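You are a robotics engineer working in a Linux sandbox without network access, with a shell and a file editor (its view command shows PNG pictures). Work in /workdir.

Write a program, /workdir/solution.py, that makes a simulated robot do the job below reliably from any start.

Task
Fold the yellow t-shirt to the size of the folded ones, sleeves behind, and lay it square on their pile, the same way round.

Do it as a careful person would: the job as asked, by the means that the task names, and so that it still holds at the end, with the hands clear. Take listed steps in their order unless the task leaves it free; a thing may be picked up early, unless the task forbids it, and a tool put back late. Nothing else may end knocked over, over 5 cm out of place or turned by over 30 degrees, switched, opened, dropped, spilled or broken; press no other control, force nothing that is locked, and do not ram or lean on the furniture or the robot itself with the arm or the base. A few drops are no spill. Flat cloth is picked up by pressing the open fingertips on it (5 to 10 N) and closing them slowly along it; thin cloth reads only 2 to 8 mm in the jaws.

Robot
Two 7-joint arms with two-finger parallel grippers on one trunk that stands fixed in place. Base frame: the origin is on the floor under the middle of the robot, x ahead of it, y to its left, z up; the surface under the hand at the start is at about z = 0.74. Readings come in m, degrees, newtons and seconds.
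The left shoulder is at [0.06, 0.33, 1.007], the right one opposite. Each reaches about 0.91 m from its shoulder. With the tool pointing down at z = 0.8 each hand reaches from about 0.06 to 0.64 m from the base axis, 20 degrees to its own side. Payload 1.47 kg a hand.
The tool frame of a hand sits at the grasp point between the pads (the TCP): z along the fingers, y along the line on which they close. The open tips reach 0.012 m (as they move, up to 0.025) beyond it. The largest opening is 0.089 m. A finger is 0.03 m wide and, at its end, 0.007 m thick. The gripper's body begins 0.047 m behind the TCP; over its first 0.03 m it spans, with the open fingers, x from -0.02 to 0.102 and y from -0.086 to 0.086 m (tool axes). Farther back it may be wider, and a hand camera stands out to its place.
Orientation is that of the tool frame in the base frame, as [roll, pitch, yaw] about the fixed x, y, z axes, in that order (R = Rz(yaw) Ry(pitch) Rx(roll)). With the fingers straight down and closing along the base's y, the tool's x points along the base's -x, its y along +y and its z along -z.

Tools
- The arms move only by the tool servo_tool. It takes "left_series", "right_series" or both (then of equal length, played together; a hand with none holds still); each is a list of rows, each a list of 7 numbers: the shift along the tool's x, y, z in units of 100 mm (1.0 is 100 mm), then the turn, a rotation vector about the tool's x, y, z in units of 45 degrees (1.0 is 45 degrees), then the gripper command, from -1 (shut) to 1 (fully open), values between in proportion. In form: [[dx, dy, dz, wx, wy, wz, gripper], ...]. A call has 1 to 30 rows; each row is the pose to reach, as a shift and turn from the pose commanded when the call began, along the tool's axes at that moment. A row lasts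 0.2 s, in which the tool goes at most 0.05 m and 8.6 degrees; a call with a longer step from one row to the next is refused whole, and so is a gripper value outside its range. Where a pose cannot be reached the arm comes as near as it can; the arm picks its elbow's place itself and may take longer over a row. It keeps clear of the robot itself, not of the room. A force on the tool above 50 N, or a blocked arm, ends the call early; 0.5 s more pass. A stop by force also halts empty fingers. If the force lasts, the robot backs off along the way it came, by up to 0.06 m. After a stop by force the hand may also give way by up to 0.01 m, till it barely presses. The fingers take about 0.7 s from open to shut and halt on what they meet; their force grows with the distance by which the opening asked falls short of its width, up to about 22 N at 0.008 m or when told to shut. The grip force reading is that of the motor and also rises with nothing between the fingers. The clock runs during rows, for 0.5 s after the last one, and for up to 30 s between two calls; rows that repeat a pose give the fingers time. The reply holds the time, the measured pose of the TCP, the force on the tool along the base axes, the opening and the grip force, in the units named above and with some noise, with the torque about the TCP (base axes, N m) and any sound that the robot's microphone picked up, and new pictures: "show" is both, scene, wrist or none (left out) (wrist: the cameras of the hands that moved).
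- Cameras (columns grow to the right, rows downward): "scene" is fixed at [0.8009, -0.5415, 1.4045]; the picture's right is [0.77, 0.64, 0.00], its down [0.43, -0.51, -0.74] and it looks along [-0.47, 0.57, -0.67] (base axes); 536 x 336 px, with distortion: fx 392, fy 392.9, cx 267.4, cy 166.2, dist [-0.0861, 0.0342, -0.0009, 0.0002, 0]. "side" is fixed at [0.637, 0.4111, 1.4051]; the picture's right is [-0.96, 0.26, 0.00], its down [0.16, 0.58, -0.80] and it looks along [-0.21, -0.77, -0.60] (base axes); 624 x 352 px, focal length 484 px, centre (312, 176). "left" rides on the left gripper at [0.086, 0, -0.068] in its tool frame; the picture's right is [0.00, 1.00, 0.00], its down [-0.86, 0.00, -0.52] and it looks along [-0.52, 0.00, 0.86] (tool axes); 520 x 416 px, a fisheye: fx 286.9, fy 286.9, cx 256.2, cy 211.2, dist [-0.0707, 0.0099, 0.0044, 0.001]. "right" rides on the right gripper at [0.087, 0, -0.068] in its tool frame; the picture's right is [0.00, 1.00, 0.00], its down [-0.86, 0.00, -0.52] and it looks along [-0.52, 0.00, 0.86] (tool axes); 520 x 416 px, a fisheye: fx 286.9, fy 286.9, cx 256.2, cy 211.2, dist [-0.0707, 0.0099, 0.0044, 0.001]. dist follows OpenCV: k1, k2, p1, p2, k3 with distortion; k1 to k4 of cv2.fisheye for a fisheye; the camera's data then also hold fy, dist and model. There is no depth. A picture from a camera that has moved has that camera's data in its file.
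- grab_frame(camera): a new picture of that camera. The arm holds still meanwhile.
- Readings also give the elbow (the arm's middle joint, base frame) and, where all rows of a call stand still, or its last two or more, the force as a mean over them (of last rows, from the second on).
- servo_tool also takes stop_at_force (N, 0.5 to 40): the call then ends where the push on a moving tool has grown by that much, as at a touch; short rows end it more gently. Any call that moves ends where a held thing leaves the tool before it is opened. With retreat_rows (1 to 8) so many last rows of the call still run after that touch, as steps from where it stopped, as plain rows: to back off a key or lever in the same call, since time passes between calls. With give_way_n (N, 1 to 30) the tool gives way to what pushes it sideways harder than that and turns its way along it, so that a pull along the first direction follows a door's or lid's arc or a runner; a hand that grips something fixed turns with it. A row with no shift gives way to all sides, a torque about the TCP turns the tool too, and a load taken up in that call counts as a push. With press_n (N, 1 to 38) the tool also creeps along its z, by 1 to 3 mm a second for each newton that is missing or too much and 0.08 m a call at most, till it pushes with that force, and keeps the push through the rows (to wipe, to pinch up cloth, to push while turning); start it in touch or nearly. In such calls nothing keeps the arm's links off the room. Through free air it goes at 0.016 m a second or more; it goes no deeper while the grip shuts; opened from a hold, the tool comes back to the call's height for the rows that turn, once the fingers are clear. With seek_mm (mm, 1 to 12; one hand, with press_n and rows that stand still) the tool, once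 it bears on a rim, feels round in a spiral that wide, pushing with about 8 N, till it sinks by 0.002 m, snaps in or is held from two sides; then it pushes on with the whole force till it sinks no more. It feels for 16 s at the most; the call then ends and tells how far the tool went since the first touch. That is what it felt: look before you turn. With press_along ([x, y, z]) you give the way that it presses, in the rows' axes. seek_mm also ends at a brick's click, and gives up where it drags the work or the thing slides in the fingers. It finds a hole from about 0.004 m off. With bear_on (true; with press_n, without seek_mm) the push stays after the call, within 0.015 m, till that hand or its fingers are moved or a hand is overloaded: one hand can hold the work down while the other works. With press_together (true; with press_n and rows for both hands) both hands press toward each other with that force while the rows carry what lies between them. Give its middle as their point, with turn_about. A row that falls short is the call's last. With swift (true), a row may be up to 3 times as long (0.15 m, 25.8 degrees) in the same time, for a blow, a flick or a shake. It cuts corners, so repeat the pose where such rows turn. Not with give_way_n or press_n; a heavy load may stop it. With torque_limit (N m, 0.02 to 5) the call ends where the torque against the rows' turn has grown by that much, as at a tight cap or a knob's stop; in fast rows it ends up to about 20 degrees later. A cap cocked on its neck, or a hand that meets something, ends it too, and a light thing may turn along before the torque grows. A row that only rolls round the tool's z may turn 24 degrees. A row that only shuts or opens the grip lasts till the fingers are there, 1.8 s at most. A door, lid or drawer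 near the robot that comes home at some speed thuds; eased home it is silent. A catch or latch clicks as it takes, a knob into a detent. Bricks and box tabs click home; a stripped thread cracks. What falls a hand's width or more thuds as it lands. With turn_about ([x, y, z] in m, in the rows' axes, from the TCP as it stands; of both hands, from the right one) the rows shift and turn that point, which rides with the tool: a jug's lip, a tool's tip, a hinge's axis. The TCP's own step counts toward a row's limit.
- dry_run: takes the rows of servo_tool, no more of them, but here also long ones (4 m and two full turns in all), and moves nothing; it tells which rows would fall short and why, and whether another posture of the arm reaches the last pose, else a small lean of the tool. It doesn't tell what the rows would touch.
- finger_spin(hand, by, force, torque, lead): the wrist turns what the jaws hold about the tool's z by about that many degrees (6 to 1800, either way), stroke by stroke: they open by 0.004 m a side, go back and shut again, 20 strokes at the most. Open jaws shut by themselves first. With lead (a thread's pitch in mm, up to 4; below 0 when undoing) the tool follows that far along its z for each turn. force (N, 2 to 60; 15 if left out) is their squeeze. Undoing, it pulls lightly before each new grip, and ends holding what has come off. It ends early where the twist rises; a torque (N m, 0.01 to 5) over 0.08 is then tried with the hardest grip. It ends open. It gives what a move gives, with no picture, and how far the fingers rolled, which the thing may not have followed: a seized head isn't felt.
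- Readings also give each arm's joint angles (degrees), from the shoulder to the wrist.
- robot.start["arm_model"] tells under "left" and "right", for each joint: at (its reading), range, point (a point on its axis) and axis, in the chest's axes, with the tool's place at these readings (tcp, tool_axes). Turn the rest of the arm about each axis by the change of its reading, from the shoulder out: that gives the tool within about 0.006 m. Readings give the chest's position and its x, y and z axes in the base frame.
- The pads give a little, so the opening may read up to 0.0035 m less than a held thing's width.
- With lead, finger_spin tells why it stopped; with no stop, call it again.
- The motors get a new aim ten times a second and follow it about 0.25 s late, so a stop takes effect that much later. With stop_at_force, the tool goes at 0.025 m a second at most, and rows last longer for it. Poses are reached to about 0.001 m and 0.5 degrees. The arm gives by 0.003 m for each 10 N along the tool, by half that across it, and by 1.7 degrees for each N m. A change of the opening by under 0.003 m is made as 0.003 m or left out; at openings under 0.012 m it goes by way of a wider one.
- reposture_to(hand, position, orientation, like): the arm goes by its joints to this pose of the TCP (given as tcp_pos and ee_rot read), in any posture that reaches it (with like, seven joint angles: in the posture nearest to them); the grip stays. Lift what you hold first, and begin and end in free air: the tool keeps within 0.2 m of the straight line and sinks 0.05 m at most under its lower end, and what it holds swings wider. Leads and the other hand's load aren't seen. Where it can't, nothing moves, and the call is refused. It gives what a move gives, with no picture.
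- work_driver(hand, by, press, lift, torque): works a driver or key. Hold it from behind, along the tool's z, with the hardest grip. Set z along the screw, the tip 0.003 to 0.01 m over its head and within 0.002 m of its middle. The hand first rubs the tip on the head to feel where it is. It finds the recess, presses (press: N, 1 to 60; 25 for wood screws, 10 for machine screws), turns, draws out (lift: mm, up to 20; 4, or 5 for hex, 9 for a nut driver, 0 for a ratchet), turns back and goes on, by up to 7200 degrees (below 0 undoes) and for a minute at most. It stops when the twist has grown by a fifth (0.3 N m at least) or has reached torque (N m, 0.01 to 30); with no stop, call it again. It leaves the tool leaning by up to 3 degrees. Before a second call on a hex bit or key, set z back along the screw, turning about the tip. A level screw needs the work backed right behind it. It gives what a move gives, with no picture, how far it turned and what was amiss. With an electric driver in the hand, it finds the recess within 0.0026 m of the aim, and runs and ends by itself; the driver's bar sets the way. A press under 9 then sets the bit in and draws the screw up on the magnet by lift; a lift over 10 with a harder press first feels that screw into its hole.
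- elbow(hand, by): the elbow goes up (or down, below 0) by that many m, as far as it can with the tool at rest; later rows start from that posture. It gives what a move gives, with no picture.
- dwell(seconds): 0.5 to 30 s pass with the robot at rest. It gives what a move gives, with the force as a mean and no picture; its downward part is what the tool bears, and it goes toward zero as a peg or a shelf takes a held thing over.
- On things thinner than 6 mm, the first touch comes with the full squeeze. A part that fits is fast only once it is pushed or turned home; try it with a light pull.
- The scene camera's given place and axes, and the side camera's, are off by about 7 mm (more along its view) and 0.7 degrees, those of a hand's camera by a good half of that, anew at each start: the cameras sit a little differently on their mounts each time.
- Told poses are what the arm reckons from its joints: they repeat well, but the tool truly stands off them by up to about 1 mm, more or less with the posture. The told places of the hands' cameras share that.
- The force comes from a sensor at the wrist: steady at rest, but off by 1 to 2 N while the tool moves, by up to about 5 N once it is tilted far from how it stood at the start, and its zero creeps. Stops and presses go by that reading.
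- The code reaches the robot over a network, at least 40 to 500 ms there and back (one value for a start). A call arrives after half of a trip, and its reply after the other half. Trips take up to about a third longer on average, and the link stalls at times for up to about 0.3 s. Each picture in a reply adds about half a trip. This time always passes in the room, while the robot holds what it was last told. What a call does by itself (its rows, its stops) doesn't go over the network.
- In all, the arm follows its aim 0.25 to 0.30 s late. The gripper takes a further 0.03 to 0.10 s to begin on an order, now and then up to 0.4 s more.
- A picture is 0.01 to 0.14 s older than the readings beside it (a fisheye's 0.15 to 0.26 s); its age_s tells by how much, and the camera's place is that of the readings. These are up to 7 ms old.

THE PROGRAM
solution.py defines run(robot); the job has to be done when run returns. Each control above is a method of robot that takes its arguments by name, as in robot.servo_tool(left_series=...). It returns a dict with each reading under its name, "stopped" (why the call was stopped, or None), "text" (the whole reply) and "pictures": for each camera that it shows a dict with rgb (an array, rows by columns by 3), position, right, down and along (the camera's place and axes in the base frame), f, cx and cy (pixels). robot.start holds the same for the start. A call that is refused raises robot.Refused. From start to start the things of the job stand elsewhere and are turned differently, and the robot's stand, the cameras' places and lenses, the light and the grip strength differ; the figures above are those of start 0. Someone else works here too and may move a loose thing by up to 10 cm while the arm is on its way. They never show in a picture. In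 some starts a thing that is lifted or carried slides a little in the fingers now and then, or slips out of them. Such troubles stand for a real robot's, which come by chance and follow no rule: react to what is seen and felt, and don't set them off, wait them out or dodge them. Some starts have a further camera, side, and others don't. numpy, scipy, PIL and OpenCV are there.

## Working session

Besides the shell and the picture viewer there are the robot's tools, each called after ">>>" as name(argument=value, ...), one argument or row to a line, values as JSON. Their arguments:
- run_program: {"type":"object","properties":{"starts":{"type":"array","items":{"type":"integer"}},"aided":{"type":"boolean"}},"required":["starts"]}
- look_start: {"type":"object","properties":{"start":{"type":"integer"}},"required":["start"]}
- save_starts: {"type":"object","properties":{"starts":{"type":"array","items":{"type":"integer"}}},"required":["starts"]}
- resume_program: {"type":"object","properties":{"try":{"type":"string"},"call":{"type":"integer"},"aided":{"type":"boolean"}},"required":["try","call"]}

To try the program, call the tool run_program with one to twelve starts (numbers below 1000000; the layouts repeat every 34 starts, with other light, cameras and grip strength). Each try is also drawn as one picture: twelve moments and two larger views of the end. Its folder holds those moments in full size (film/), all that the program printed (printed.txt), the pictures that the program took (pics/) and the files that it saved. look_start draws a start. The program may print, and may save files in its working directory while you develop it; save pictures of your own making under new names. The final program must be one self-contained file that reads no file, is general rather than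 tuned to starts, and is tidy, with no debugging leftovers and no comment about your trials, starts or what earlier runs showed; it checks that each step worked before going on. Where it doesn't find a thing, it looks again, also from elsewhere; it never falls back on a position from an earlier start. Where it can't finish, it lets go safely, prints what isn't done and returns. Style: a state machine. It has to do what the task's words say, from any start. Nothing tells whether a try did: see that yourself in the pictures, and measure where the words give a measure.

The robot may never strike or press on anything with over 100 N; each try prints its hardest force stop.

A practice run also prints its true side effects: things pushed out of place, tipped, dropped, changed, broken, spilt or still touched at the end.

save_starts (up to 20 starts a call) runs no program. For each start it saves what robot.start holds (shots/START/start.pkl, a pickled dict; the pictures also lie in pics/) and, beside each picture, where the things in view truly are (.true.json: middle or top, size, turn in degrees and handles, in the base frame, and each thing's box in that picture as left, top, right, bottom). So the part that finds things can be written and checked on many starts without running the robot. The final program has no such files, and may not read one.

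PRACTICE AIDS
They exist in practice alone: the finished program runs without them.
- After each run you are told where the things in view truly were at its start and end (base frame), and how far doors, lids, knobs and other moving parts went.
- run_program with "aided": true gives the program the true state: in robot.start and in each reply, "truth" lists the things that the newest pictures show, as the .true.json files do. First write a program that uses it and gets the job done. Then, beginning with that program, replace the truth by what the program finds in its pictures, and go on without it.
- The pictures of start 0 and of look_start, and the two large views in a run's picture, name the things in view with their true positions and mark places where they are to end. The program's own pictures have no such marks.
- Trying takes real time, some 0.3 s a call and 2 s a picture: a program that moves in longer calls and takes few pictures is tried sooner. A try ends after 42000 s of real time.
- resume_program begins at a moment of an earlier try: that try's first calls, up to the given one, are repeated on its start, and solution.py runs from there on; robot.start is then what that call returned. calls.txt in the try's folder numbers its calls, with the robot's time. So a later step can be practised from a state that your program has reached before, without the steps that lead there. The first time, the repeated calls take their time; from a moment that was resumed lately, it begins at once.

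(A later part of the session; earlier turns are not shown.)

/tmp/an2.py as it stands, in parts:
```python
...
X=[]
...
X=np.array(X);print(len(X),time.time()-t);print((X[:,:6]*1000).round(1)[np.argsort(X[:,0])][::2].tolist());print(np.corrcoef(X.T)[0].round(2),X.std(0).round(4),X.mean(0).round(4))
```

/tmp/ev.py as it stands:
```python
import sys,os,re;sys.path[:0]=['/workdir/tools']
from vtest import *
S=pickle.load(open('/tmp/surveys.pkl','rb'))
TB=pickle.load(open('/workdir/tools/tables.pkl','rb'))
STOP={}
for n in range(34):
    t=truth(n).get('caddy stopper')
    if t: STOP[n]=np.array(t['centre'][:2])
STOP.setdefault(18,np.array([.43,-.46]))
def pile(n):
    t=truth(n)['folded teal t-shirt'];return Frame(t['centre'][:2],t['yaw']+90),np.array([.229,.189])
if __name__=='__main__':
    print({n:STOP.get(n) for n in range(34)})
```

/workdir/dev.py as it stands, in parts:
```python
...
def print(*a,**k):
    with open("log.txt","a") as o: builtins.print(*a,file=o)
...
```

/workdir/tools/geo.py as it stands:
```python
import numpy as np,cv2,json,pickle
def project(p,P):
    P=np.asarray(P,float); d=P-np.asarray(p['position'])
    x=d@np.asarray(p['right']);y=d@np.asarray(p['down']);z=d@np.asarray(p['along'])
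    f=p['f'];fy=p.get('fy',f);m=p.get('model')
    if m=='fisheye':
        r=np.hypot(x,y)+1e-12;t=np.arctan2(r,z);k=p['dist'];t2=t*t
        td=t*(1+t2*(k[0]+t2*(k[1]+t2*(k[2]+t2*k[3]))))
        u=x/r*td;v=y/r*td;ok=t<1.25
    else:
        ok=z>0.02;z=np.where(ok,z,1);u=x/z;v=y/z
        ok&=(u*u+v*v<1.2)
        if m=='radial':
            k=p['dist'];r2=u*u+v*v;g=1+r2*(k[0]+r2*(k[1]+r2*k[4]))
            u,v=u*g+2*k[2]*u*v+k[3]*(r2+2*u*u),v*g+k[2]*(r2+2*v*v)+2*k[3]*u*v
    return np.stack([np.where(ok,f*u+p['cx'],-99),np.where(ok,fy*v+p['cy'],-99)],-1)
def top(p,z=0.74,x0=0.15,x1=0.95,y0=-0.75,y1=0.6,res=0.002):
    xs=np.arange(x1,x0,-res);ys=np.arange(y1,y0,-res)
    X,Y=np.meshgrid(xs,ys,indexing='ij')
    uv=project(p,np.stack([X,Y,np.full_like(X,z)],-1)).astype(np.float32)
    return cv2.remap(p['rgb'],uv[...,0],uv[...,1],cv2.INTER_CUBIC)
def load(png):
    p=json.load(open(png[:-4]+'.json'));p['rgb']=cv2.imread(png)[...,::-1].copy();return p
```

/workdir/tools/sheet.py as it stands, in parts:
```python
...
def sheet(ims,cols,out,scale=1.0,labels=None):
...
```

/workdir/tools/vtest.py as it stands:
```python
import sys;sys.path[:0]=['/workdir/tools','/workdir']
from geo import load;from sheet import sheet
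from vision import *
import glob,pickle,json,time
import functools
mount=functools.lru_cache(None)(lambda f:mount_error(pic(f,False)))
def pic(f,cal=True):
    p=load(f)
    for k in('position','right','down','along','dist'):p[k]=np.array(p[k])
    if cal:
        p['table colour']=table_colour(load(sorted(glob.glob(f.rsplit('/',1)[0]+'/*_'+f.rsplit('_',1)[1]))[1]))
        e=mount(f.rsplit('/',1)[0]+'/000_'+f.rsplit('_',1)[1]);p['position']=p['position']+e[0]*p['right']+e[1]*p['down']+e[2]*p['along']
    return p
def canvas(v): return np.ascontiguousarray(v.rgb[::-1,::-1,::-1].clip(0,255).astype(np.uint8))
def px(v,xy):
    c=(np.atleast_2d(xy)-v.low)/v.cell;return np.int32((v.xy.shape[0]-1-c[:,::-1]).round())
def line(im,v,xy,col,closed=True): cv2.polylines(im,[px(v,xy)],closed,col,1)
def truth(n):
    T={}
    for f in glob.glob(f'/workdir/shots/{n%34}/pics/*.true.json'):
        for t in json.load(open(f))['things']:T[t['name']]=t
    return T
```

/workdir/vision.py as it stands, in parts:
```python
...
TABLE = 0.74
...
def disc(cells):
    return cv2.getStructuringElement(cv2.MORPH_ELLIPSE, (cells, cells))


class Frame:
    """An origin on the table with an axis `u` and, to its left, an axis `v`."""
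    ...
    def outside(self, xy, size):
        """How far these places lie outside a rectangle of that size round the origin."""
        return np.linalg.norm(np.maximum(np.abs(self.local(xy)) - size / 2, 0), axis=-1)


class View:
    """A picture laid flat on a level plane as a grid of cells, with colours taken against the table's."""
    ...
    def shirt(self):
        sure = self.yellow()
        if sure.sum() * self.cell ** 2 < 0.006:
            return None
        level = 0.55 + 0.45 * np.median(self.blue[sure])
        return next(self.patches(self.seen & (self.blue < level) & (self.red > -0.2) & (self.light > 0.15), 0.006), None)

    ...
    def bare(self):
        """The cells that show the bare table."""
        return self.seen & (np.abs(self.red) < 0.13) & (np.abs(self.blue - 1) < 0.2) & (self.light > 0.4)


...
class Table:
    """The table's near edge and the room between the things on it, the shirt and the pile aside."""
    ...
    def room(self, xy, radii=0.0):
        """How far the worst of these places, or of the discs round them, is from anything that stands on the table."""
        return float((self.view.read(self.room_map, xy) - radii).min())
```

```bash
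cd /workdir && cat > /tmp/ev2.py <<'E'
import sys;sys.path[:0]=['/tmp']
from ev import *
rows=[]
for n in map(int,sys.argv[1:]):
  for k in (0,1,3):
    v=View(S[n][k],TABLE,(0.6,0.0),0.8,0.004);f=lambda a:np.ascontiguousarray(a[::-1,::-1][110:310,120:380])
    g=lambda a,s:cv2.cvtColor(np.uint8(np.clip(128+f(a*v.seen)*s,0,255)),cv2.COLOR_GRAY2BGR)
    rows.append(np.hstack([f(np.uint8(v.rgb[...,::-1])),g(v.red,600),g(v.blue-1,400),g(np.log(v.light),150),g(v.bare()-.5,255)]))
    print(n,k,np.round(S[n][k]['table colour'],3))
cv2.imwrite('/workdir/v/rm.png',np.vstack(rows))
E
python3 /tmp/ev2.py 1004 18; cat > /tmp/ev3.py <<'E'
import sys;sys.path[:0]=['/tmp']
from ev import *
for n in S: print(n,[tuple(np.round(S[n][k]['table colour'],2).tolist()) for k in (0,1)],end='; ')
E
python3 /tmp/ev3.py
```

```text
1004 0 [0.177 0.776]
1004 1 [0.114 0.845]
1004 3 [0.114 0.845]
18 0 [0.213 0.716]
18 1 [0.188 0.748]
18 3 [0.188 0.748]
0 [(0.14000000059604645, 0.8500000238418579), (0.14000000059604645, 0.8500000238418579)]; 1 [(0.2199999988079071, 0.7699999809265137), (0.1899999976158142, 0.75)]; 14 [(0.17000000178813934, 0.8199999928474426), (0.15000000596046448, 0.8299999833106995)]; 17 [(0.18000000715255737, 0.800000011920929), (0.11999999731779099, 0.8399999737739563)]; 20 [(0.17000000178813934, 0.8600000143051147), (0.1599999964237213, 0.8500000238418579)]; 23 [(0.17000000178813934, 0.8100000023841858), (0.1599999964237213, 0.7799999713897705)]; 26 [(0.23000000417232513, 0.8299999833106995), (0.15000000596046448, 0.8500000238418579)]; 27 [(0.14000000059604645, 0.8500000238418579), (0.10000000149011612, 0.8399999737739563)]; 30 [(0.17000000178813934, 0.8399999737739563), (0.09000000357627869, 0.8299999833106995)]; 31 [(0.17000000178813934, 0.8299999833106995), (0.17000000178813934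, 0.8199999928474426)]; 33 [(0.1599999964237213, 0.8100000023841858), (0.1599999964237213, 0.8199999928474426)]; 6 [(0.10000000149011612, 0.9100000262260437), (0.09000000357627869, 0.9100000262260437)]; 18 [(0.20999999344348907, 0.7200000286102295), (0.1899999976158142, 0.75)]; 32 [(0.20000000298023224, 0.7799999713897705), (0.20000000298023224, 0.7900000214576721)]; 100 [(0.10999999940395355, 0.8600000143051147), (0.1899999976158142, 0.8100000023841858)]; 34 [(0.20999999344348907, 0.8299999833106995), (0.23999999463558197, 0.7900000214576721)]; 37 [(0.12999999523162842, 0.8399999737739563), (0.11999999731779099, 0.8399999737739563)]; 40 [(0.11999999731779099, 0.8500000238418579), (0.14000000059604645, 0.8299999833106995)]; 47 [(0.10999999940395355, 0.8600000143051147), (0.09000000357627869, 0.8600000143051147)]; 52 [(0.14000000059604645, 0.8500000238418579), (0.1599999964237213, 0.8299999833106995)]; 55 [(0.2199999988079071, 0.7699999809265137), (0.12999999523162842, 0.8100000023841858)]; 60 [(0.11999999731779099, 0.8600000143051147), (0.1599999964237213, 0.8199999928474426)]; 61 [(0.1899999976158142, 0.800000011920929), (0.1899999976158142, 0.7699999809265137)]; 64 [(0.15000000596046448, 0.8600000143051147), (0.18000000715255737, 0.8399999737739563)]; 66 [(0.11999999731779099, 0.8700000047683716), (0.15000000596046448, 0.8799999952316284)]; 67 [(0.12999999523162842, 0.8399999737739563), (0.1599999964237213, 0.8199999928474426)]; 10 [(0.15000000596046448, 0.8299999833106995), (0.23999999463558197, 0.7699999809265137)]; 11 [(0.1899999976158142, 0.7900000214576721), (0.18000000715255737, 0.8199999928474426)]; 12 [(0.15000000596046448, 0.8899999856948853), (0.17000000178813934, 0.8600000143051147)]; 15 [(0.12999999523162842, 0.8399999737739563), (0.10000000149011612, 0.8700000047683716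)]; 2 [(0.11999999731779099, 0.8999999761581421), (0.09000000357627869, 0.8999999761581421)]; 4 [(0.1599999964237213, 0.7900000214576721), (0.2199999988079071, 0.75)]; 5 [(0.18000000715255737, 0.8100000023841858), (0.20000000298023224, 0.7900000214576721)]; 7 [(0.11999999731779099, 0.8799999952316284), (0.12999999523162842, 0.8700000047683716)]; 8 [(0.15000000596046448, 0.8199999928474426), (0.15000000596046448, 0.8100000023841858)]; 9 [(0.14000000059604645, 0.8500000238418579), (0.1599999964237213, 0.8199999928474426)]; 16 [(0.17000000178813934, 0.8199999928474426), (0.1899999976158142, 0.7799999713897705)]; 19 [(0.1899999976158142, 0.7799999713897705), (0.15000000596046448, 0.7799999713897705)]; 22 [(0.1899999976158142, 0.800000011920929), (0.17000000178813934, 0.7900000214576721)]; 24 [(0.15000000596046448, 0.8799999952316284), (0.12999999523162842, 0.8799999952316284)]; 25 [(0.17000000178813934, 0.8399999737739563), (0.14000000059604645, 0.8199999928474426)]; 28 [(0.1599999964237213, 0.8600000143051147), (0.17000000178813934, 0.8399999737739563)]; 29 [(0.17000000178813934, 0.8199999928474426), (0.20000000298023224, 0.7799999713897705)]; 101 [(0.17000000178813934, 0.8199999928474426), (0.10000000149011612, 0.8500000238418579)]; 134 [(0.1599999964237213, 0.7799999713897705), (0.18000000715255737, 0.7799999713897705)]; 41 [(0.17000000178813934, 0.8199999928474426), (0.23000000417232513, 0.7799999713897705)]; 42 [(0.18000000715255737, 0.8399999737739563), (0.17000000178813934, 0.8100000023841858)]; 50 [(0.20000000298023224, 0.8600000143051147), (0.1899999976158142, 0.8299999833106995)]; 65 [(0.23999999463558197, 0.7599999904632568), (0.25999999046325684, 0.75)]; 68 [(0.10999999940395355, 0.9100000262260437), (0.14000000059604645, 0.8500000238418579)]; 70 [(0.17000000178813934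, 0.8500000238418579), (0.23999999463558197, 0.7799999713897705)]; 94 [(0.17000000178813934, 0.9100000262260437), (0.1899999976158142, 0.8399999737739563)]; 95 [(0.17000000178813934, 0.8299999833106995), (0.1599999964237213, 0.8199999928474426)]; 97 [(0.1599999964237213, 0.8100000023841858), (0.12999999523162842, 0.800000011920929)]; 98 [(0.1599999964237213, 0.8999999761581421), (0.1599999964237213, 0.8500000238418579)]; 170 [(0.1599999964237213, 0.8500000238418579), (0.11999999731779099, 0.8500000238418579)]; 175 [(0.18000000715255737, 0.8199999928474426), (0.10999999940395355, 0.8299999833106995)]; 178 [(0.09000000357627869, 0.8799999952316284), (0.14000000059604645, 0.8399999737739563)]; 183 [(0.14000000059604645, 0.8199999928474426), (0.12999999523162842, 0.8299999833106995)]; 184 [(0.15000000596046448, 0.8199999928474426), (0.18000000715255737, 0.800000011920929)]; 186 [(0.17000000178813934, 0.8999999761581421), (0.18000000715255737, 0.8700000047683716)]; 187 [(0.17000000178813934, 0.8299999833106995), (0.1599999964237213, 0.8299999833106995)]; 191 [(0.18000000715255737, 0.8199999928474426), (0.14000000059604645, 0.8299999833106995)]; 195 [(0.09000000357627869, 0.8600000143051147), (0.10000000149011612, 0.8600000143051147)]; 200 [(0.1599999964237213, 0.8700000047683716), (0.18000000715255737, 0.8399999737739563)]; 202 [(0.10999999940395355, 0.9100000262260437), (0.09000000357627869, 0.949999988079071)]; 203 [(0.1899999976158142, 0.8199999928474426), (0.1899999976158142, 0.800000011920929)]; 204 [(0.14000000059604645, 0.8600000143051147), (0.14000000059604645, 0.8600000143051147)]; 217 [(0.12999999523162842, 0.8799999952316284), (0.12999999523162842, 0.8199999928474426)]; 236 [(0.12999999523162842, 0.8999999761581421), (0.09000000357627869, 0.9300000071525574)]; 237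 [(0.20000000298023224, 0.7900000214576721), (0.15000000596046448, 0.800000011920929)]; 270 [(0.12999999523162842, 0.8700000047683716), (0.12999999523162842, 0.8600000143051147)]; 304 [(0.10999999940395355, 0.8399999737739563), (0.1599999964237213, 0.8100000023841858)]; 338 [(0.1599999964237213, 0.8199999928474426), (0.1899999976158142, 0.8199999928474426)]; 372 [(0.11999999731779099, 0.8500000238418579), (0.12999999523162842, 0.8500000238418579)]; 406 [(0.17000000178813934, 0.8199999928474426), (0.10999999940395355, 0.8500000238418579)]; 440 [(0.12999999523162842, 0.8700000047683716), (0.15000000596046448, 0.8899999856948853)]; 474 [(0.1899999976158142, 0.7799999713897705), (0.17000000178813934, 0.800000011920929)]; 508 [(0.23000000417232513, 0.7599999904632568), (0.1899999976158142, 0.7799999713897705)]; 1012 [(0.10999999940395355, 0.8799999952316284), (0.17000000178813934, 0.8199999928474426)]; 1013 [(0.1599999964237213, 0.8299999833106995), (0.14000000059604645, 0.8199999928474426)]; 1014 [(0.15000000596046448, 0.8700000047683716), (0.1599999964237213, 0.8500000238418579)]; 1015 [(0.07999999821186066, 0.8799999952316284), (0.11999999731779099, 0.8600000143051147)]; 1016 [(0.2199999988079071, 0.8199999928474426), (0.1899999976158142, 0.7900000214576721)]; 1017 [(0.20999999344348907, 0.8100000023841858), (0.25, 0.7699999809265137)]; 1018 [(0.14000000059604645, 0.8600000143051147), (0.12999999523162842, 0.8600000143051147)]; 1019 [(0.1599999964237213, 0.8100000023841858), (0.1599999964237213, 0.7799999713897705)]; 1020 [(0.14000000059604645, 0.8500000238418579), (0.15000000596046448, 0.8199999928474426)]; 1021 [(0.18000000715255737, 0.8199999928474426), (0.1899999976158142, 0.8100000023841858)]; 1022 [(0.17000000178813934, 0.8100000023841858), (0.12999999523162842, 0.8299999833106995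)]; 1023 [(0.20000000298023224, 0.8100000023841858), (0.17000000178813934, 0.8299999833106995)]; 1000 [(0.14000000059604645, 0.8399999737739563), (0.07999999821186066, 0.8600000143051147)]; 1001 [(0.1899999976158142, 0.8399999737739563), (0.14000000059604645, 0.8500000238418579)]; 1002 [(0.20999999344348907, 0.7799999713897705), (0.1899999976158142, 0.7799999713897705)]; 1003 [(0.2199999988079071, 0.7699999809265137), (0.2199999988079071, 0.7799999713897705)]; 1004 [(0.18000000715255737, 0.7799999713897705), (0.10999999940395355, 0.8399999737739563)]; 1005 [(0.18000000715255737, 0.8299999833106995), (0.14000000059604645, 0.8100000023841858)]; 1006 [(0.17000000178813934, 0.8500000238418579), (0.1899999976158142, 0.8100000023841858)]; 1007 [(0.10999999940395355, 0.8700000047683716), (0.09000000357627869, 0.8799999952316284)]; 1008 [(0.14000000059604645, 0.8399999737739563), (0.1899999976158142, 0.8199999928474426)]; 1052 [(0.07999999821186066, 0.8899999856948853), (0.07000000029802322, 0.8899999856948853)]; 1053 [(0.17000000178813934, 0.8399999737739563), (0.2199999988079071, 0.7900000214576721)]; 1054 [(0.1599999964237213, 0.8399999737739563), (0.12999999523162842, 0.8299999833106995)]; 
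```

View /workdir/v/rm.png

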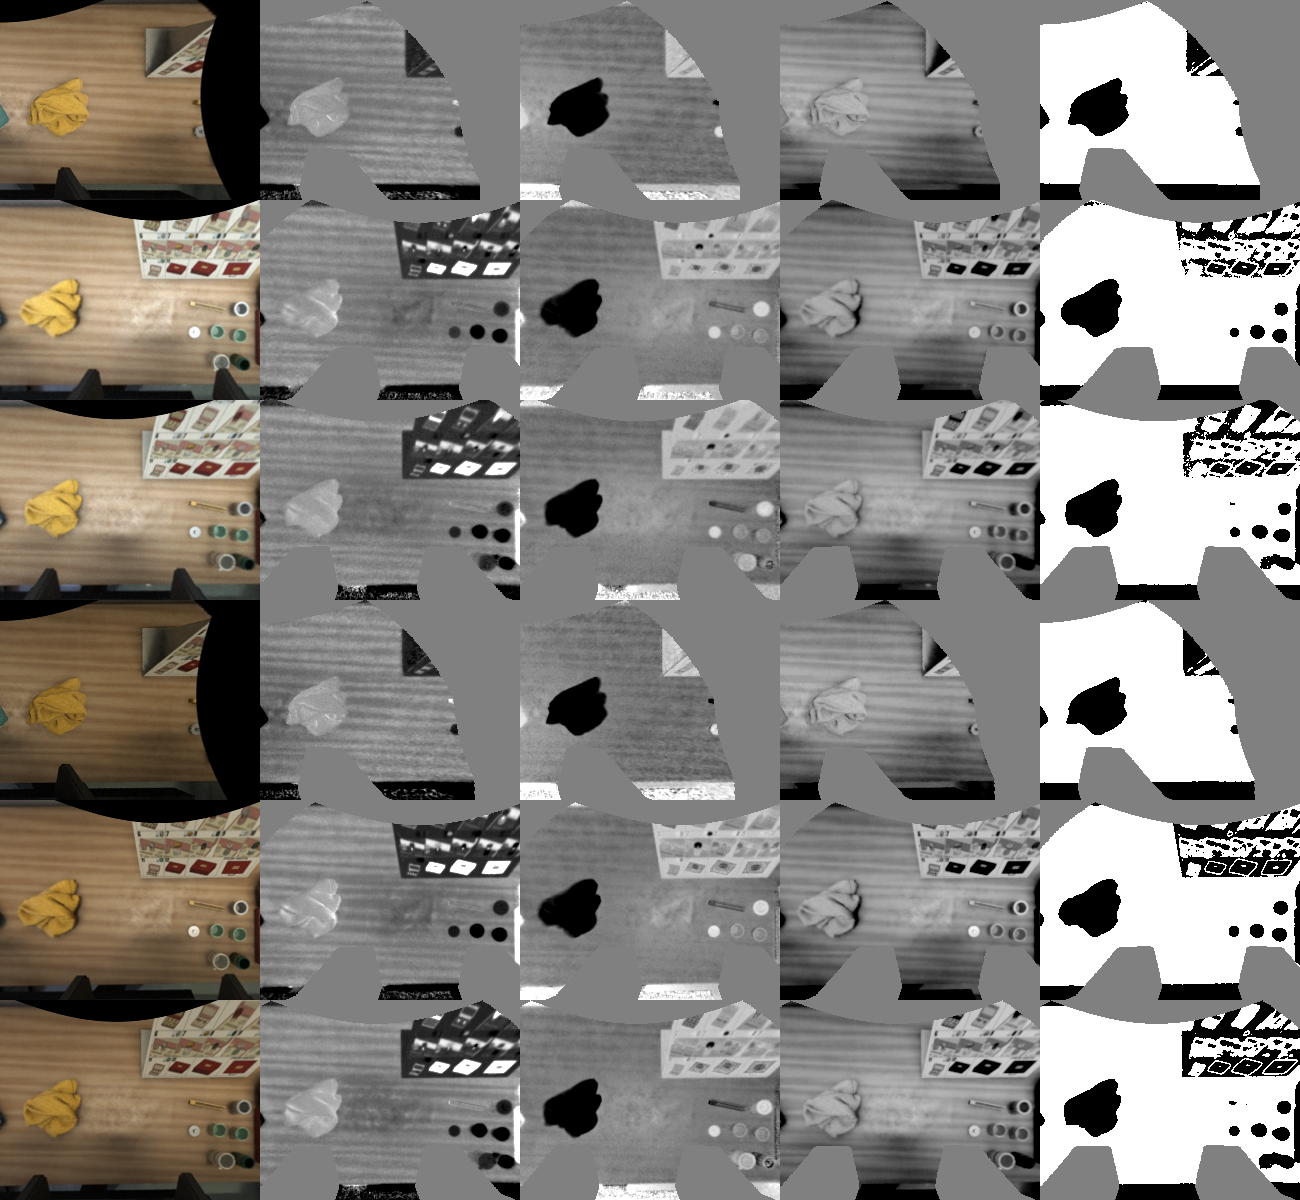

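```bash
cd /workdir && cat > /tmp/ev4.py <<'E'
import sys;sys.path[:0]=['/tmp']
from ev import *
C={}
for n in S:
    vs=[View(p,TABLE,(0.6,0.0),0.8,0.004) for p in S[n]]
    sh=np.zeros(vs[0].seen.shape,bool)
    for s in filter(None,(v.shirt() for v in vs)): sh|=s.depth_map>-.02
    C[n]=dict(red=np.float16([v.red for v in vs]),blue=np.float16([v.blue for v in vs]),light=np.float16([v.light for v in vs]),seen=np.array([v.seen for v in vs]),shirt=sh,rgb=np.uint8(vs[3].rgb),T=Table(S[n],*pile(n)))
    C[n]['edge'],C[n]['room']=C[n]['T'].edge,C[n].pop('T').room_map
pickle.dump(C,open('/tmp/cells.pkl','wb'))
E
time python3 /tmp/ev4.py
cat > /tmp/ev5.py <<'E'
import sys,pickle,numpy as np;sys.path[:0]=['/workdir/tools']
from vtest import *
C=pickle.load(open('/tmp/cells.pkl','rb'))
st=np.arange(0,1.6,.004);XY=np.array([-.2,-.8])+np.stack(np.meshgrid(st,st,indexing='ij'),-1);X,Y=XY[...,0],XY[...,1]
@functools.lru_cache(None)
def pile(n):
    t=truth(n)['folded teal t-shirt'];return Frame(t['centre'][:2],t['yaw']+90),np.array([.229,.189])
def free(n,a,b):
    c=C[n];fr=(c['seen']&((np.float32(c['red'])/a)**2+((np.float32(c['blue'])-1)/b)**2<1)&(c['light']>.4)).any(0)|c['shirt']
    fr[X<c['edge']+.015]=True;p,s=pile(n%34);fr|=p.outside(XY,s)<.09
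    return cv2.morphologyEx(np.uint8(fr),cv2.MORPH_CLOSE,disc(3))>0
def corner(n):
    "the stand's near left corner on the 5 cm grid"
    blocked=~free(n,.07,.09);x0=.65+.05*round((C[n]['edge']-.22)/.05)
    band=blocked[(X[:,0]>x0+.01)&(X[:,0]<x0+.07)].mean(0);y=Y[0]
    return x0,max(np.arange(-.206,-.6,-.05),key=lambda y0:band[(y<y0)&(y>y0-.05)].mean()-band[(y>y0)&(y<y0+.05)].mean())
if __name__=='__main__':
    L={}
    for n in C: L.setdefault(n%34,[]).append(tuple(np.round(corner(n),3).tolist()))
    print({k:set(v) for k,v in sorted(L.items())})
    pickle.dump({k:max(v,key=v.count) for k,v in L.items()},open('/workdir/tools/stands.pkl','wb'))
E
python3 /tmp/ev5.py
```

```text
{0: {(0.8, -0.506)}, 1: {(0.65, -0.456)}, 2: {(0.75, -0.556)}, 3: {(0.65, -0.356)}, 4: {(0.75, -0.506)}, 5: {(0.7, -0.406)}, 6: {(0.8, -0.306)}, 7: {(0.7, -0.406)}, 8: {(0.65, -0.506)}, 9: {(0.8, -0.306)}, 10: {(0.7, -0.506)}, 11: {(0.65, -0.356)}, 12: {(0.75, -0.406)}, 13: {(0.75, -0.356)}, 14: {(0.65, -0.356)}, 15: {(0.65, -0.356)}, 16: {(0.7, -0.456)}, 17: {(0.65, -0.256)}, 18: {(0.65, -0.256)}, 19: {(0.8, -0.406)}, 20: {(0.65, -0.456)}, 21: {(0.65, -0.256)}, 22: {(0.65, -0.406)}, 23: {(0.7, -0.306)}, 24: {(0.8, -0.456)}, 25: {(0.8, -0.306)}, 26: {(0.75, -0.506)}, 27: {(0.8, -0.406)}, 28: {(0.7, -0.506)}, 29: {(0.7, -0.456)}, 30: {(0.75, -0.556)}, 31: {(0.65, -0.556)}, 32: {(0.7, -0.206)}, 33: {(0.75, -0.256)}}
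real	0m20.507s
user	0m18.501s
sys	0m4.143s
```

```bash
cd /workdir && cat > /tmp/ev6.py <<'E'
import sys;sys.path[:0]=['/tmp']
from ev5 import *
ST=pickle.load(open('/workdir/tools/stands.pkl','rb'))
def rate(n,room):
    x0,y0=ST[n%34];e=C[n]['edge'];rd=lambda p:room[int(round((p[0]+.2)/.004)),int(round((p[1]+.8)/.004))]
    miss=max(rd(p) for p in [(x0+.004,y0-.004),(x0+.05,y0-.004),(x0+.1,y0-.004),(x0+.004,y0-.05),(x0+.004,y0-.1)])
    stop=rd((x0-.22,y0-.204));tong=rd((x0-.11,y0-.2))
    work=(X>e)&(X<min(e+.56,.85))&(Y<.45)&((Y>y0+.02)|((X<x0-.02)&(Y>y0-.16)))
    return miss,stop,tong,(room[work]==0).sum()
dist=lambda f:cv2.distanceTransform(np.uint8(f),cv2.DIST_L2,5)*.004
R={'old':{n:rate(n,C[n]['room']) for n in C}}
for a,b in[(.1,.13),(.085,.11),(.07,.09),(.06,.08),(.05,.07),(.09,.07),(.12,.08)]: R[a,b]={n:rate(n,dist(free(n,a,b))) for n in C}
for k,r in R.items():
    A=np.array(list(r.values()));N=np.array(list(r))
    print(k,'stand miss>.02',(A[:,0]>.02).sum(),'max',A[:,0].max().round(3),'| stopper miss',(A[:,1]>.015).sum(),'| tongs miss',(A[:,2]>.02).sum(),'| false',{int(n):int(c) for n,c in zip(N,A[:,3]) if c})
print({n:round(float(v[0]),3) for n,v in R['old'].items() if v[0]>.02})
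E
python3 /tmp/ev6.py
```

```text
old stand miss>.02 80 max 0.123 | stopper miss 5 | tongs miss 47 | false {30: 894, 31: 913, 64: 1009, 2: 793, 65: 896, 70: 1045, 98: 852, 200: 936, 1016: 871, 1017: 989, 1022: 986}
(0.1, 0.13) stand miss>.02 6 max 0.024 | stopper miss 0 | tongs miss 21 | false {1: 104, 20: 7, 30: 1177, 31: 1013, 34: 253, 61: 18, 64: 1078, 2: 860, 4: 217, 50: 28, 65: 1354, 68: 1, 70: 1544, 97: 1, 98: 989, 200: 1029, 1016: 1254, 1017: 1287, 1022: 1138, 1002: 4}
(0.085, 0.11) stand miss>.02 2 max 0.021 | stopper miss 0 | tongs miss 8 | false {1: 200, 20: 33, 26: 15, 30: 1375, 31: 1106, 34: 493, 61: 133, 64: 1173, 10: 4, 2: 867, 4: 397, 8: 34, 22: 1, 29: 12, 42: 16, 50: 130, 65: 1564, 68: 82, 70: 1859, 94: 34, 97: 29, 98: 1115, 178: 37, 200: 1076, 1012: 5, 1016: 1473, 1017: 1410, 1021: 40, 1022: 1343, 1002: 122, 1006: 19}
(0.07, 0.09) stand miss>.02 0 max 0.017 | stopper miss 0 | tongs miss 0 | false {1: 376, 20: 42, 26: 101, 27: 29, 30: 1677, 31: 1239, 34: 733, 60: 70, 61: 213, 64: 1360, 10: 74, 2: 907, 4: 564, 5: 29, 8: 86, 16: 67, 22: 48, 29: 102, 134: 5, 42: 107, 50: 256, 65: 1792, 68: 221, 70: 2176, 94: 256, 97: 103, 98: 1344, 178: 120, 200: 1112, 1012: 81, 1013: 1, 1016: 1769, 1017: 1664, 1020: 65, 1021: 115, 1022: 1558, 1023: 27, 1002: 275, 1006: 48, 1008: 36, 1054: 67}
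(0.06, 0.08) stand miss>.02 0 max 0.017 | stopper miss 0 | tongs miss 0 | false {1: 581, 14: 10, 20: 81, 23: 8, 26: 182, 27: 70, 30: 1856, 31: 1337, 34: 929, 37: 8, 60: 143, 61: 295, 64: 1558, 10: 158, 11: 23, 15: 14, 2: 942, 4: 730, 5: 82, 7: 25, 8: 163, 16: 120, 19: 36, 22: 160, 28: 8, 29: 156, 134: 61, 41: 5, 42: 208, 50: 447, 65: 2096, 68: 335, 70: 2397, 94: 395, 95: 5, 97: 233, 98: 1551, 175: 25, 178: 240, 184: 11, 200: 1145, 202: 21, 372: 5, 406: 10, 474: 20, 508: 25, 1012: 158, 1013: 75, 1014: 37, 1015: 8, 1016: 2037, 1017: 1843, 1018: 5, 1020: 115, 1021: 249, 1022: 1715, 1023: 51, 1000: 5, 1001: 29, 1002: 454, 1005: 15, 1006: 138, 1008: 70, 1054: 115}
(0.05, 0.07) stand miss>.02 0 max 0.017 | stopper miss 0 | tongs miss 0 | false {0: 42, 1: 813, 14: 25, 17: 18, 20: 224, 23: 111, 26: 359, 27: 151, 30: 2199, 31: 1601, 33: 30, 18: 24, 32: 65, 100: 57, 34: 1246, 37: 54, 40: 13, 47: 5, 52: 35, 55: 21, 60: 335, 61: 498, 64: 1938, 66: 5, 67: 8, 10: 442, 11: 82, 12: 60, 15: 42, 2: 1011, 4: 1080, 5: 180, 7: 149, 8: 353, 16: 293, 19: 86, 22: 361, 24: 49, 28: 163, 29: 403, 101: 22, 134: 159, 41: 188, 42: 422, 50: 768, 65: 2548, 68: 612, 70: 2802, 94: 610, 95: 35, 97: 461, 98: 1864, 170: 31, 175: 94, 178: 455, 183: 25, 184: 31, 186: 47, 187: 89, 191: 14, 200: 1232, 202: 68, 203: 62, 204: 23, 217: 37, 236: 19, 237: 10, 270: 22, 304: 34, 338: 28, 372: 35, 406: 77, 440: 27, 474: 78, 508: 125, 1012: 311, 1013: 136, 1014: 217, 1015: 65, 1016: 2507, 1017: 2177, 1018: 23, 1019: 34, 1020: 256, 1021: 432, 1022: 1989, 1023: 199, 1000: 26, 1001: 92, 1002: 789, 1003: 40, 1004: 28, 1005: 71, 1006: 370, 1008: 193, 1052: 31, 1053: 5, 1054: 279}
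(0.09, 0.07) stand miss>.02 0 max 0.017 | stopper miss 0 | tongs miss 0 | false {1: 684, 14: 14, 20: 62, 26: 220, 27: 95, 30: 1985, 31: 1439, 34: 1076, 37: 8, 60: 209, 61: 370, 64: 1687, 10: 188, 11: 15, 12: 5, 15: 11, 2: 947, 4: 787, 5: 59, 7: 11, 8: 273, 16: 207, 19: 5, 22: 144, 28: 25, 29: 256, 134: 23, 42: 255, 50: 558, 65: 2229, 68: 508, 70: 2554, 94: 466, 95: 4, 97: 273, 98: 1645, 170: 8, 175: 12, 178: 262, 184: 16, 200: 1145, 204: 12, 508: 15, 1012: 225, 1013: 96, 1014: 30, 1016: 2125, 1017: 1927, 1020: 227, 1021: 325, 1022: 1803, 1023: 32, 1001: 59, 1002: 497, 1005: 19, 1006: 111, 1008: 115, 1054: 227}
(0.12, 0.08) stand miss>.02 0 max 0.018 | stopper miss 0 | tongs miss 0 | false {1: 457, 14: 5, 20: 46, 26: 97, 27: 36, 30: 1809, 31: 1270, 34: 838, 60: 115, 61: 250, 64: 1460, 10: 91, 2: 904, 4: 616, 5: 5, 8: 141, 16: 90, 22: 48, 29: 138, 42: 99, 50: 342, 65: 1904, 68: 312, 70: 2323, 94: 258, 97: 165, 98: 1359, 178: 112, 200: 1096, 1012: 148, 1013: 38, 1016: 1913, 1017: 1709, 1020: 113, 1021: 190, 1022: 1606, 1023: 15, 1001: 9, 1002: 334, 1006: 38, 1008: 56, 1054: 113}
{14: 0.033, 17: 0.037, 23: 0.037, 27: 0.042, 30: 0.025, 31: 0.026, 33: 0.046, 6: 0.038, 18: 0.038, 32: 0.029, 100: 0.038, 37: 0.029, 40: 0.042, 47: 0.098, 52: 0.034, 55: 0.037, 60: 0.026, 61: 0.022, 64: 0.026, 66: 0.071, 67: 0.03, 10: 0.026, 11: 0.031, 12: 0.032, 15: 0.04, 2: 0.026, 5: 0.03, 7: 0.037, 8: 0.026, 9: 0.046, 16: 0.029, 19: 0.025, 22: 0.028, 24: 0.03, 25: 0.054, 28: 0.02, 29: 0.026, 101: 0.063, 134: 0.07, 41: 0.021, 95: 0.028, 97: 0.028, 170: 0.026, 175: 0.034, 183: 0.045, 184: 0.03, 186: 0.025, 187: 0.037, 191: 0.039, 195: 0.07, 202: 0.062, 203: 0.038, 217: 0.04, 236: 0.034, 237: 0.086, 270: 0.054, 304: 0.045, 338: 0.074, 372: 0.07, 406: 0.049, 440: 0.068, 474: 0.044, 508: 0.074, 1013: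 0.044, 1014: 0.025, 1015: 0.03, 1018: 0.051, 1019: 0.028, 1021: 0.025, 1023: 0.031, 1000: 0.034, 1001: 0.036, 1003: 0.034, 1004: 0.123, 1005: 0.037, 1006: 0.026, 1007: 0.037, 1008: 0.021, 1052: 0.038, 1053: 0.045}
```

```bash
cd /workdir && sed -n 60,140p tools/mock.py; grep -n "tables.pkl" -r tools/*.py | cut -c1-200
```

```text
        p['rgb']=im;s.k+=1
        if os.environ.get('MOCK_PICS'): cv2.imwrite(f'/tmp/mock/{s.k:03d}.png',im[...,::-1])
        return p
    def rd(s,h,p,R,yaw): return core.Pose.read({h+'_tcp_pos':p,h+'_ee_rot':Rot.from_matrix(R).as_euler('xyz',degrees=True)},h,yaw,0)
    def run(s,k,dry):
        ser={h:k[h+'_series'] for h in HANDS if k.get(h+'_series')}
        n=len(next(iter(ser.values())));assert all(len(v)==n for v in ser.values())
        if not 1<=n<=30: raise Refused('rows')
        m=3 if k.get('swift') else 1
        P={h:[(s.p[h],s.R[h])]+[(s.p[h]+s.R[h]@np.array(r[:3])/10,s.R[h]@Rot.from_rotvec(np.array(r[3:6])*45,degrees=True).as_matrix()) for r in v] for h,v in ser.items()}
        for h,v in P.items():
            for a,b in zip(v,v[1:]):
                if not dry and(np.linalg.norm(a[0]-b[0])>0.05*m or np.degrees(Rot.from_matrix(a[1].T@b[1]).magnitude())>8.6*m): raise Refused('step')
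        yaw=dict(s.yaw)
        for i in range(1,n+1):
            for h in P:
                q=s.rd(h,*P[h][i],yaw[h]);yaw[h]=q.yaw
                if not 0.14<core.stretch(h,q)<0.649: return f'{h} hand would fall short: row {i} stretch {core.stretch(h,q):.3f} {q.p}'
                if abs(q.yaw-core.middle_yaw(h,q.p))>185: return f'{h} hand would fall short: row {i} joint 7'
            if not dry:
                rel=[]
                for h in P:
                    w=max(0.006,(ser[h][i-1][6]+1)*0.0444);s.p[h],s.R[h]=P[h][i];s.yaw[h]=yaw[h]
                    if w>.0061 and h in s.grab and s.w[h]<.0061: rel.append(h)
                    if w<.0061<s.w[h]: s.grab[h]=s.tip(h)[:2]
                    s.w[h]=w
                if rel: s.released(rel)
                if s.grab and min(s.p[h][2] for h in s.grab)>1.13: s.top=np.mean([s.p[h][:2] for h in s.grab],axis=0)
                s.t+=0.2
                if 3<k.get('stop_at_force',0)<5 and s.stage=='placed' and min(s.tip(h)[2] for h in P)<.812: return 'stopped: touch'
                if k.get('stop_at_force',9)<3 and np.linalg.norm(s.tip('left')-s.tip('right'))>(.45 if s.stage=='s1' and s.rolled else .28): return 'stopped: the force on the tool changed'
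    def force(s,h):
        R=s.R[h];low=s.tip(h)[2]-.013*abs(R[2,0])-(s.w[h]/2+.006)*abs(R[2,1]);floor=.806 if s.stage=='placed' and s.pile.outside(s.p[h][:2],np.array([.22,.18]))==0 else .7415
        return [0,0,float(np.clip((floor-low)*3000,0,60))]
    def reply(s,text='',stopped=None,cams=()):
        r={'text':text,'stopped':stopped,'clock':s.t,'pictures':{c:s.pic(c) for c in cams}}
        for h in HANDS: r.update({h+'_tcp_pos':list(s.p[h].round(4)),h+'_ee_rot':list(Rot.from_matrix(s.R[h]).as_euler('xyz',degrees=True).round(1)),h+'_grip_width':s.w[h],h+'_contact_force':s.force(h),h+'_grasp_force':0,h+'_joint angles':[0]*7})
        return r
    real=None
    def poses(s,k):
        W={}
        for h in HANDS:
            q=s.rd(h,s.p[h],s.R[h],s.yaw[h]);q.width=s.w[h];W[h]=[q]
            for r in k.get(h+'_series') or []:
                q=s.rd(h,s.p[h]+s.R[h]@np.array(r[:3])/10,s.R[h]@Rot.from_rotvec(np.array(r[3:6])*45,degrees=True).as_matrix(),q.yaw);q.width=(r[6]+1)*.0444;W[h].append(q)
        return W
    def ask(s,W):
        A=s.real;paths=A.fill(W,.4,100.)
        return A.robot.dry_run(**{h+'_series':A.rows(h,p[:30]) for h,p in paths.items()})['text']
    def dry_run(s,**k):
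        if s.real:
            try: t=s.ask({h:w[1:] for h,w in s.poses(k).items()})
            except s.real.robot.Refused as e: t='REFUSED fall short '+str(e)
            return {'text':t,'stopped':None}
        return {'text':s.run(k,True) or 'every row is in reach','stopped':None}
    def servo_tool(s,**k):
        if s.real and s.t>8 and k.get('stop_at_force',9)>3:
            t=s.ask({h:[w[0]]+w[1::2]+w[-1:] for h,w in s.poses(k).items()})
            if 'fall short' in t: open('log.txt','a').write('MOVE '+t[:260]+'\n')
        t=s.run(k,False);s.t+=0.7
        return s.reply(t or '',t if t and t.startswith('stopped') else None,[h for h in HANDS if k.get(h+'_series')] if k.get('show') in('wrist','both') else [])
    def grab_frame(s,camera): return s.reply(cams=[camera])
    def reposture_to(s,hand,position,orientation,like=None):
        s.p[hand]=np.array(position);s.R[hand]=Rot.from_euler('xyz',orientation,degrees=True).as_matrix();s.t+=3
        s.yaw[hand]=s.rd(hand,s.p[hand],s.R[hand],core.middle_yaw(hand,position)).yaw;return s.reply()
    def dwell(s,seconds): s.t+=seconds;return s.reply()
if __name__=='__main__':
    os.makedirs('/tmp/mock',exist_ok=True);os.chdir('/tmp/mock');open('log.txt','w')
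    for n in sys.argv[1:]:
        os.environ['MOCK_START']=n;open('log.txt','a').write(f'=== start {n}\n');sys.modules.pop('job',None)
        m=Mock(int(n));runpy.run_path(os.environ.get('MOCK_FILE','/workdir/solution.py'))['run'](m);print(n,m.stage,round(m.t))
tools/mock.py:9:TABLES=pickle.load(open('/workdir/tools/tables.pkl','rb'));EDGE={n:t.edge for n,t in TABLES.items()}
tools/mockdrv.py:3:TABLES=pickle.load(open('/workdir/tools/tables.pkl','rb'))
tools/mocksol.py:3:TABLES=pickle.load(open('/workdir/tools/tables.pkl','rb'))
tools/res.py:13:    J.table=pickle.load(open('/workdir/tools/tables.pkl','rb'))[32]
```

```bash
cd /workdir && cat > /tmp/ev7.py <<'E'
import sys;sys.path[:0]=['/tmp']
from ev5 import *
ims=[];lab=[]
for n in map(int,sys.argv[3:]):
    f=free(n,float(sys.argv[1]),float(sys.argv[2]));im=C[n]['rgb'][...,::-1].copy();im[~f]=im[~f]//2+np.uint8([0,0,127])
    ims.append(np.ascontiguousarray(im[::-1,::-1][105:310,60:390]));lab.append(f'{n} L{n%34}')
sheet(ims,4,'/workdir/v/rm.png',1.0,lab)
E
python3 /tmp/ev7.py .07 .09 1004 47 237 1007 1 34 4 61 50 68 94 1002 70 1016 65 1021 202 1052 66 1053
```

```text
(no output)
```

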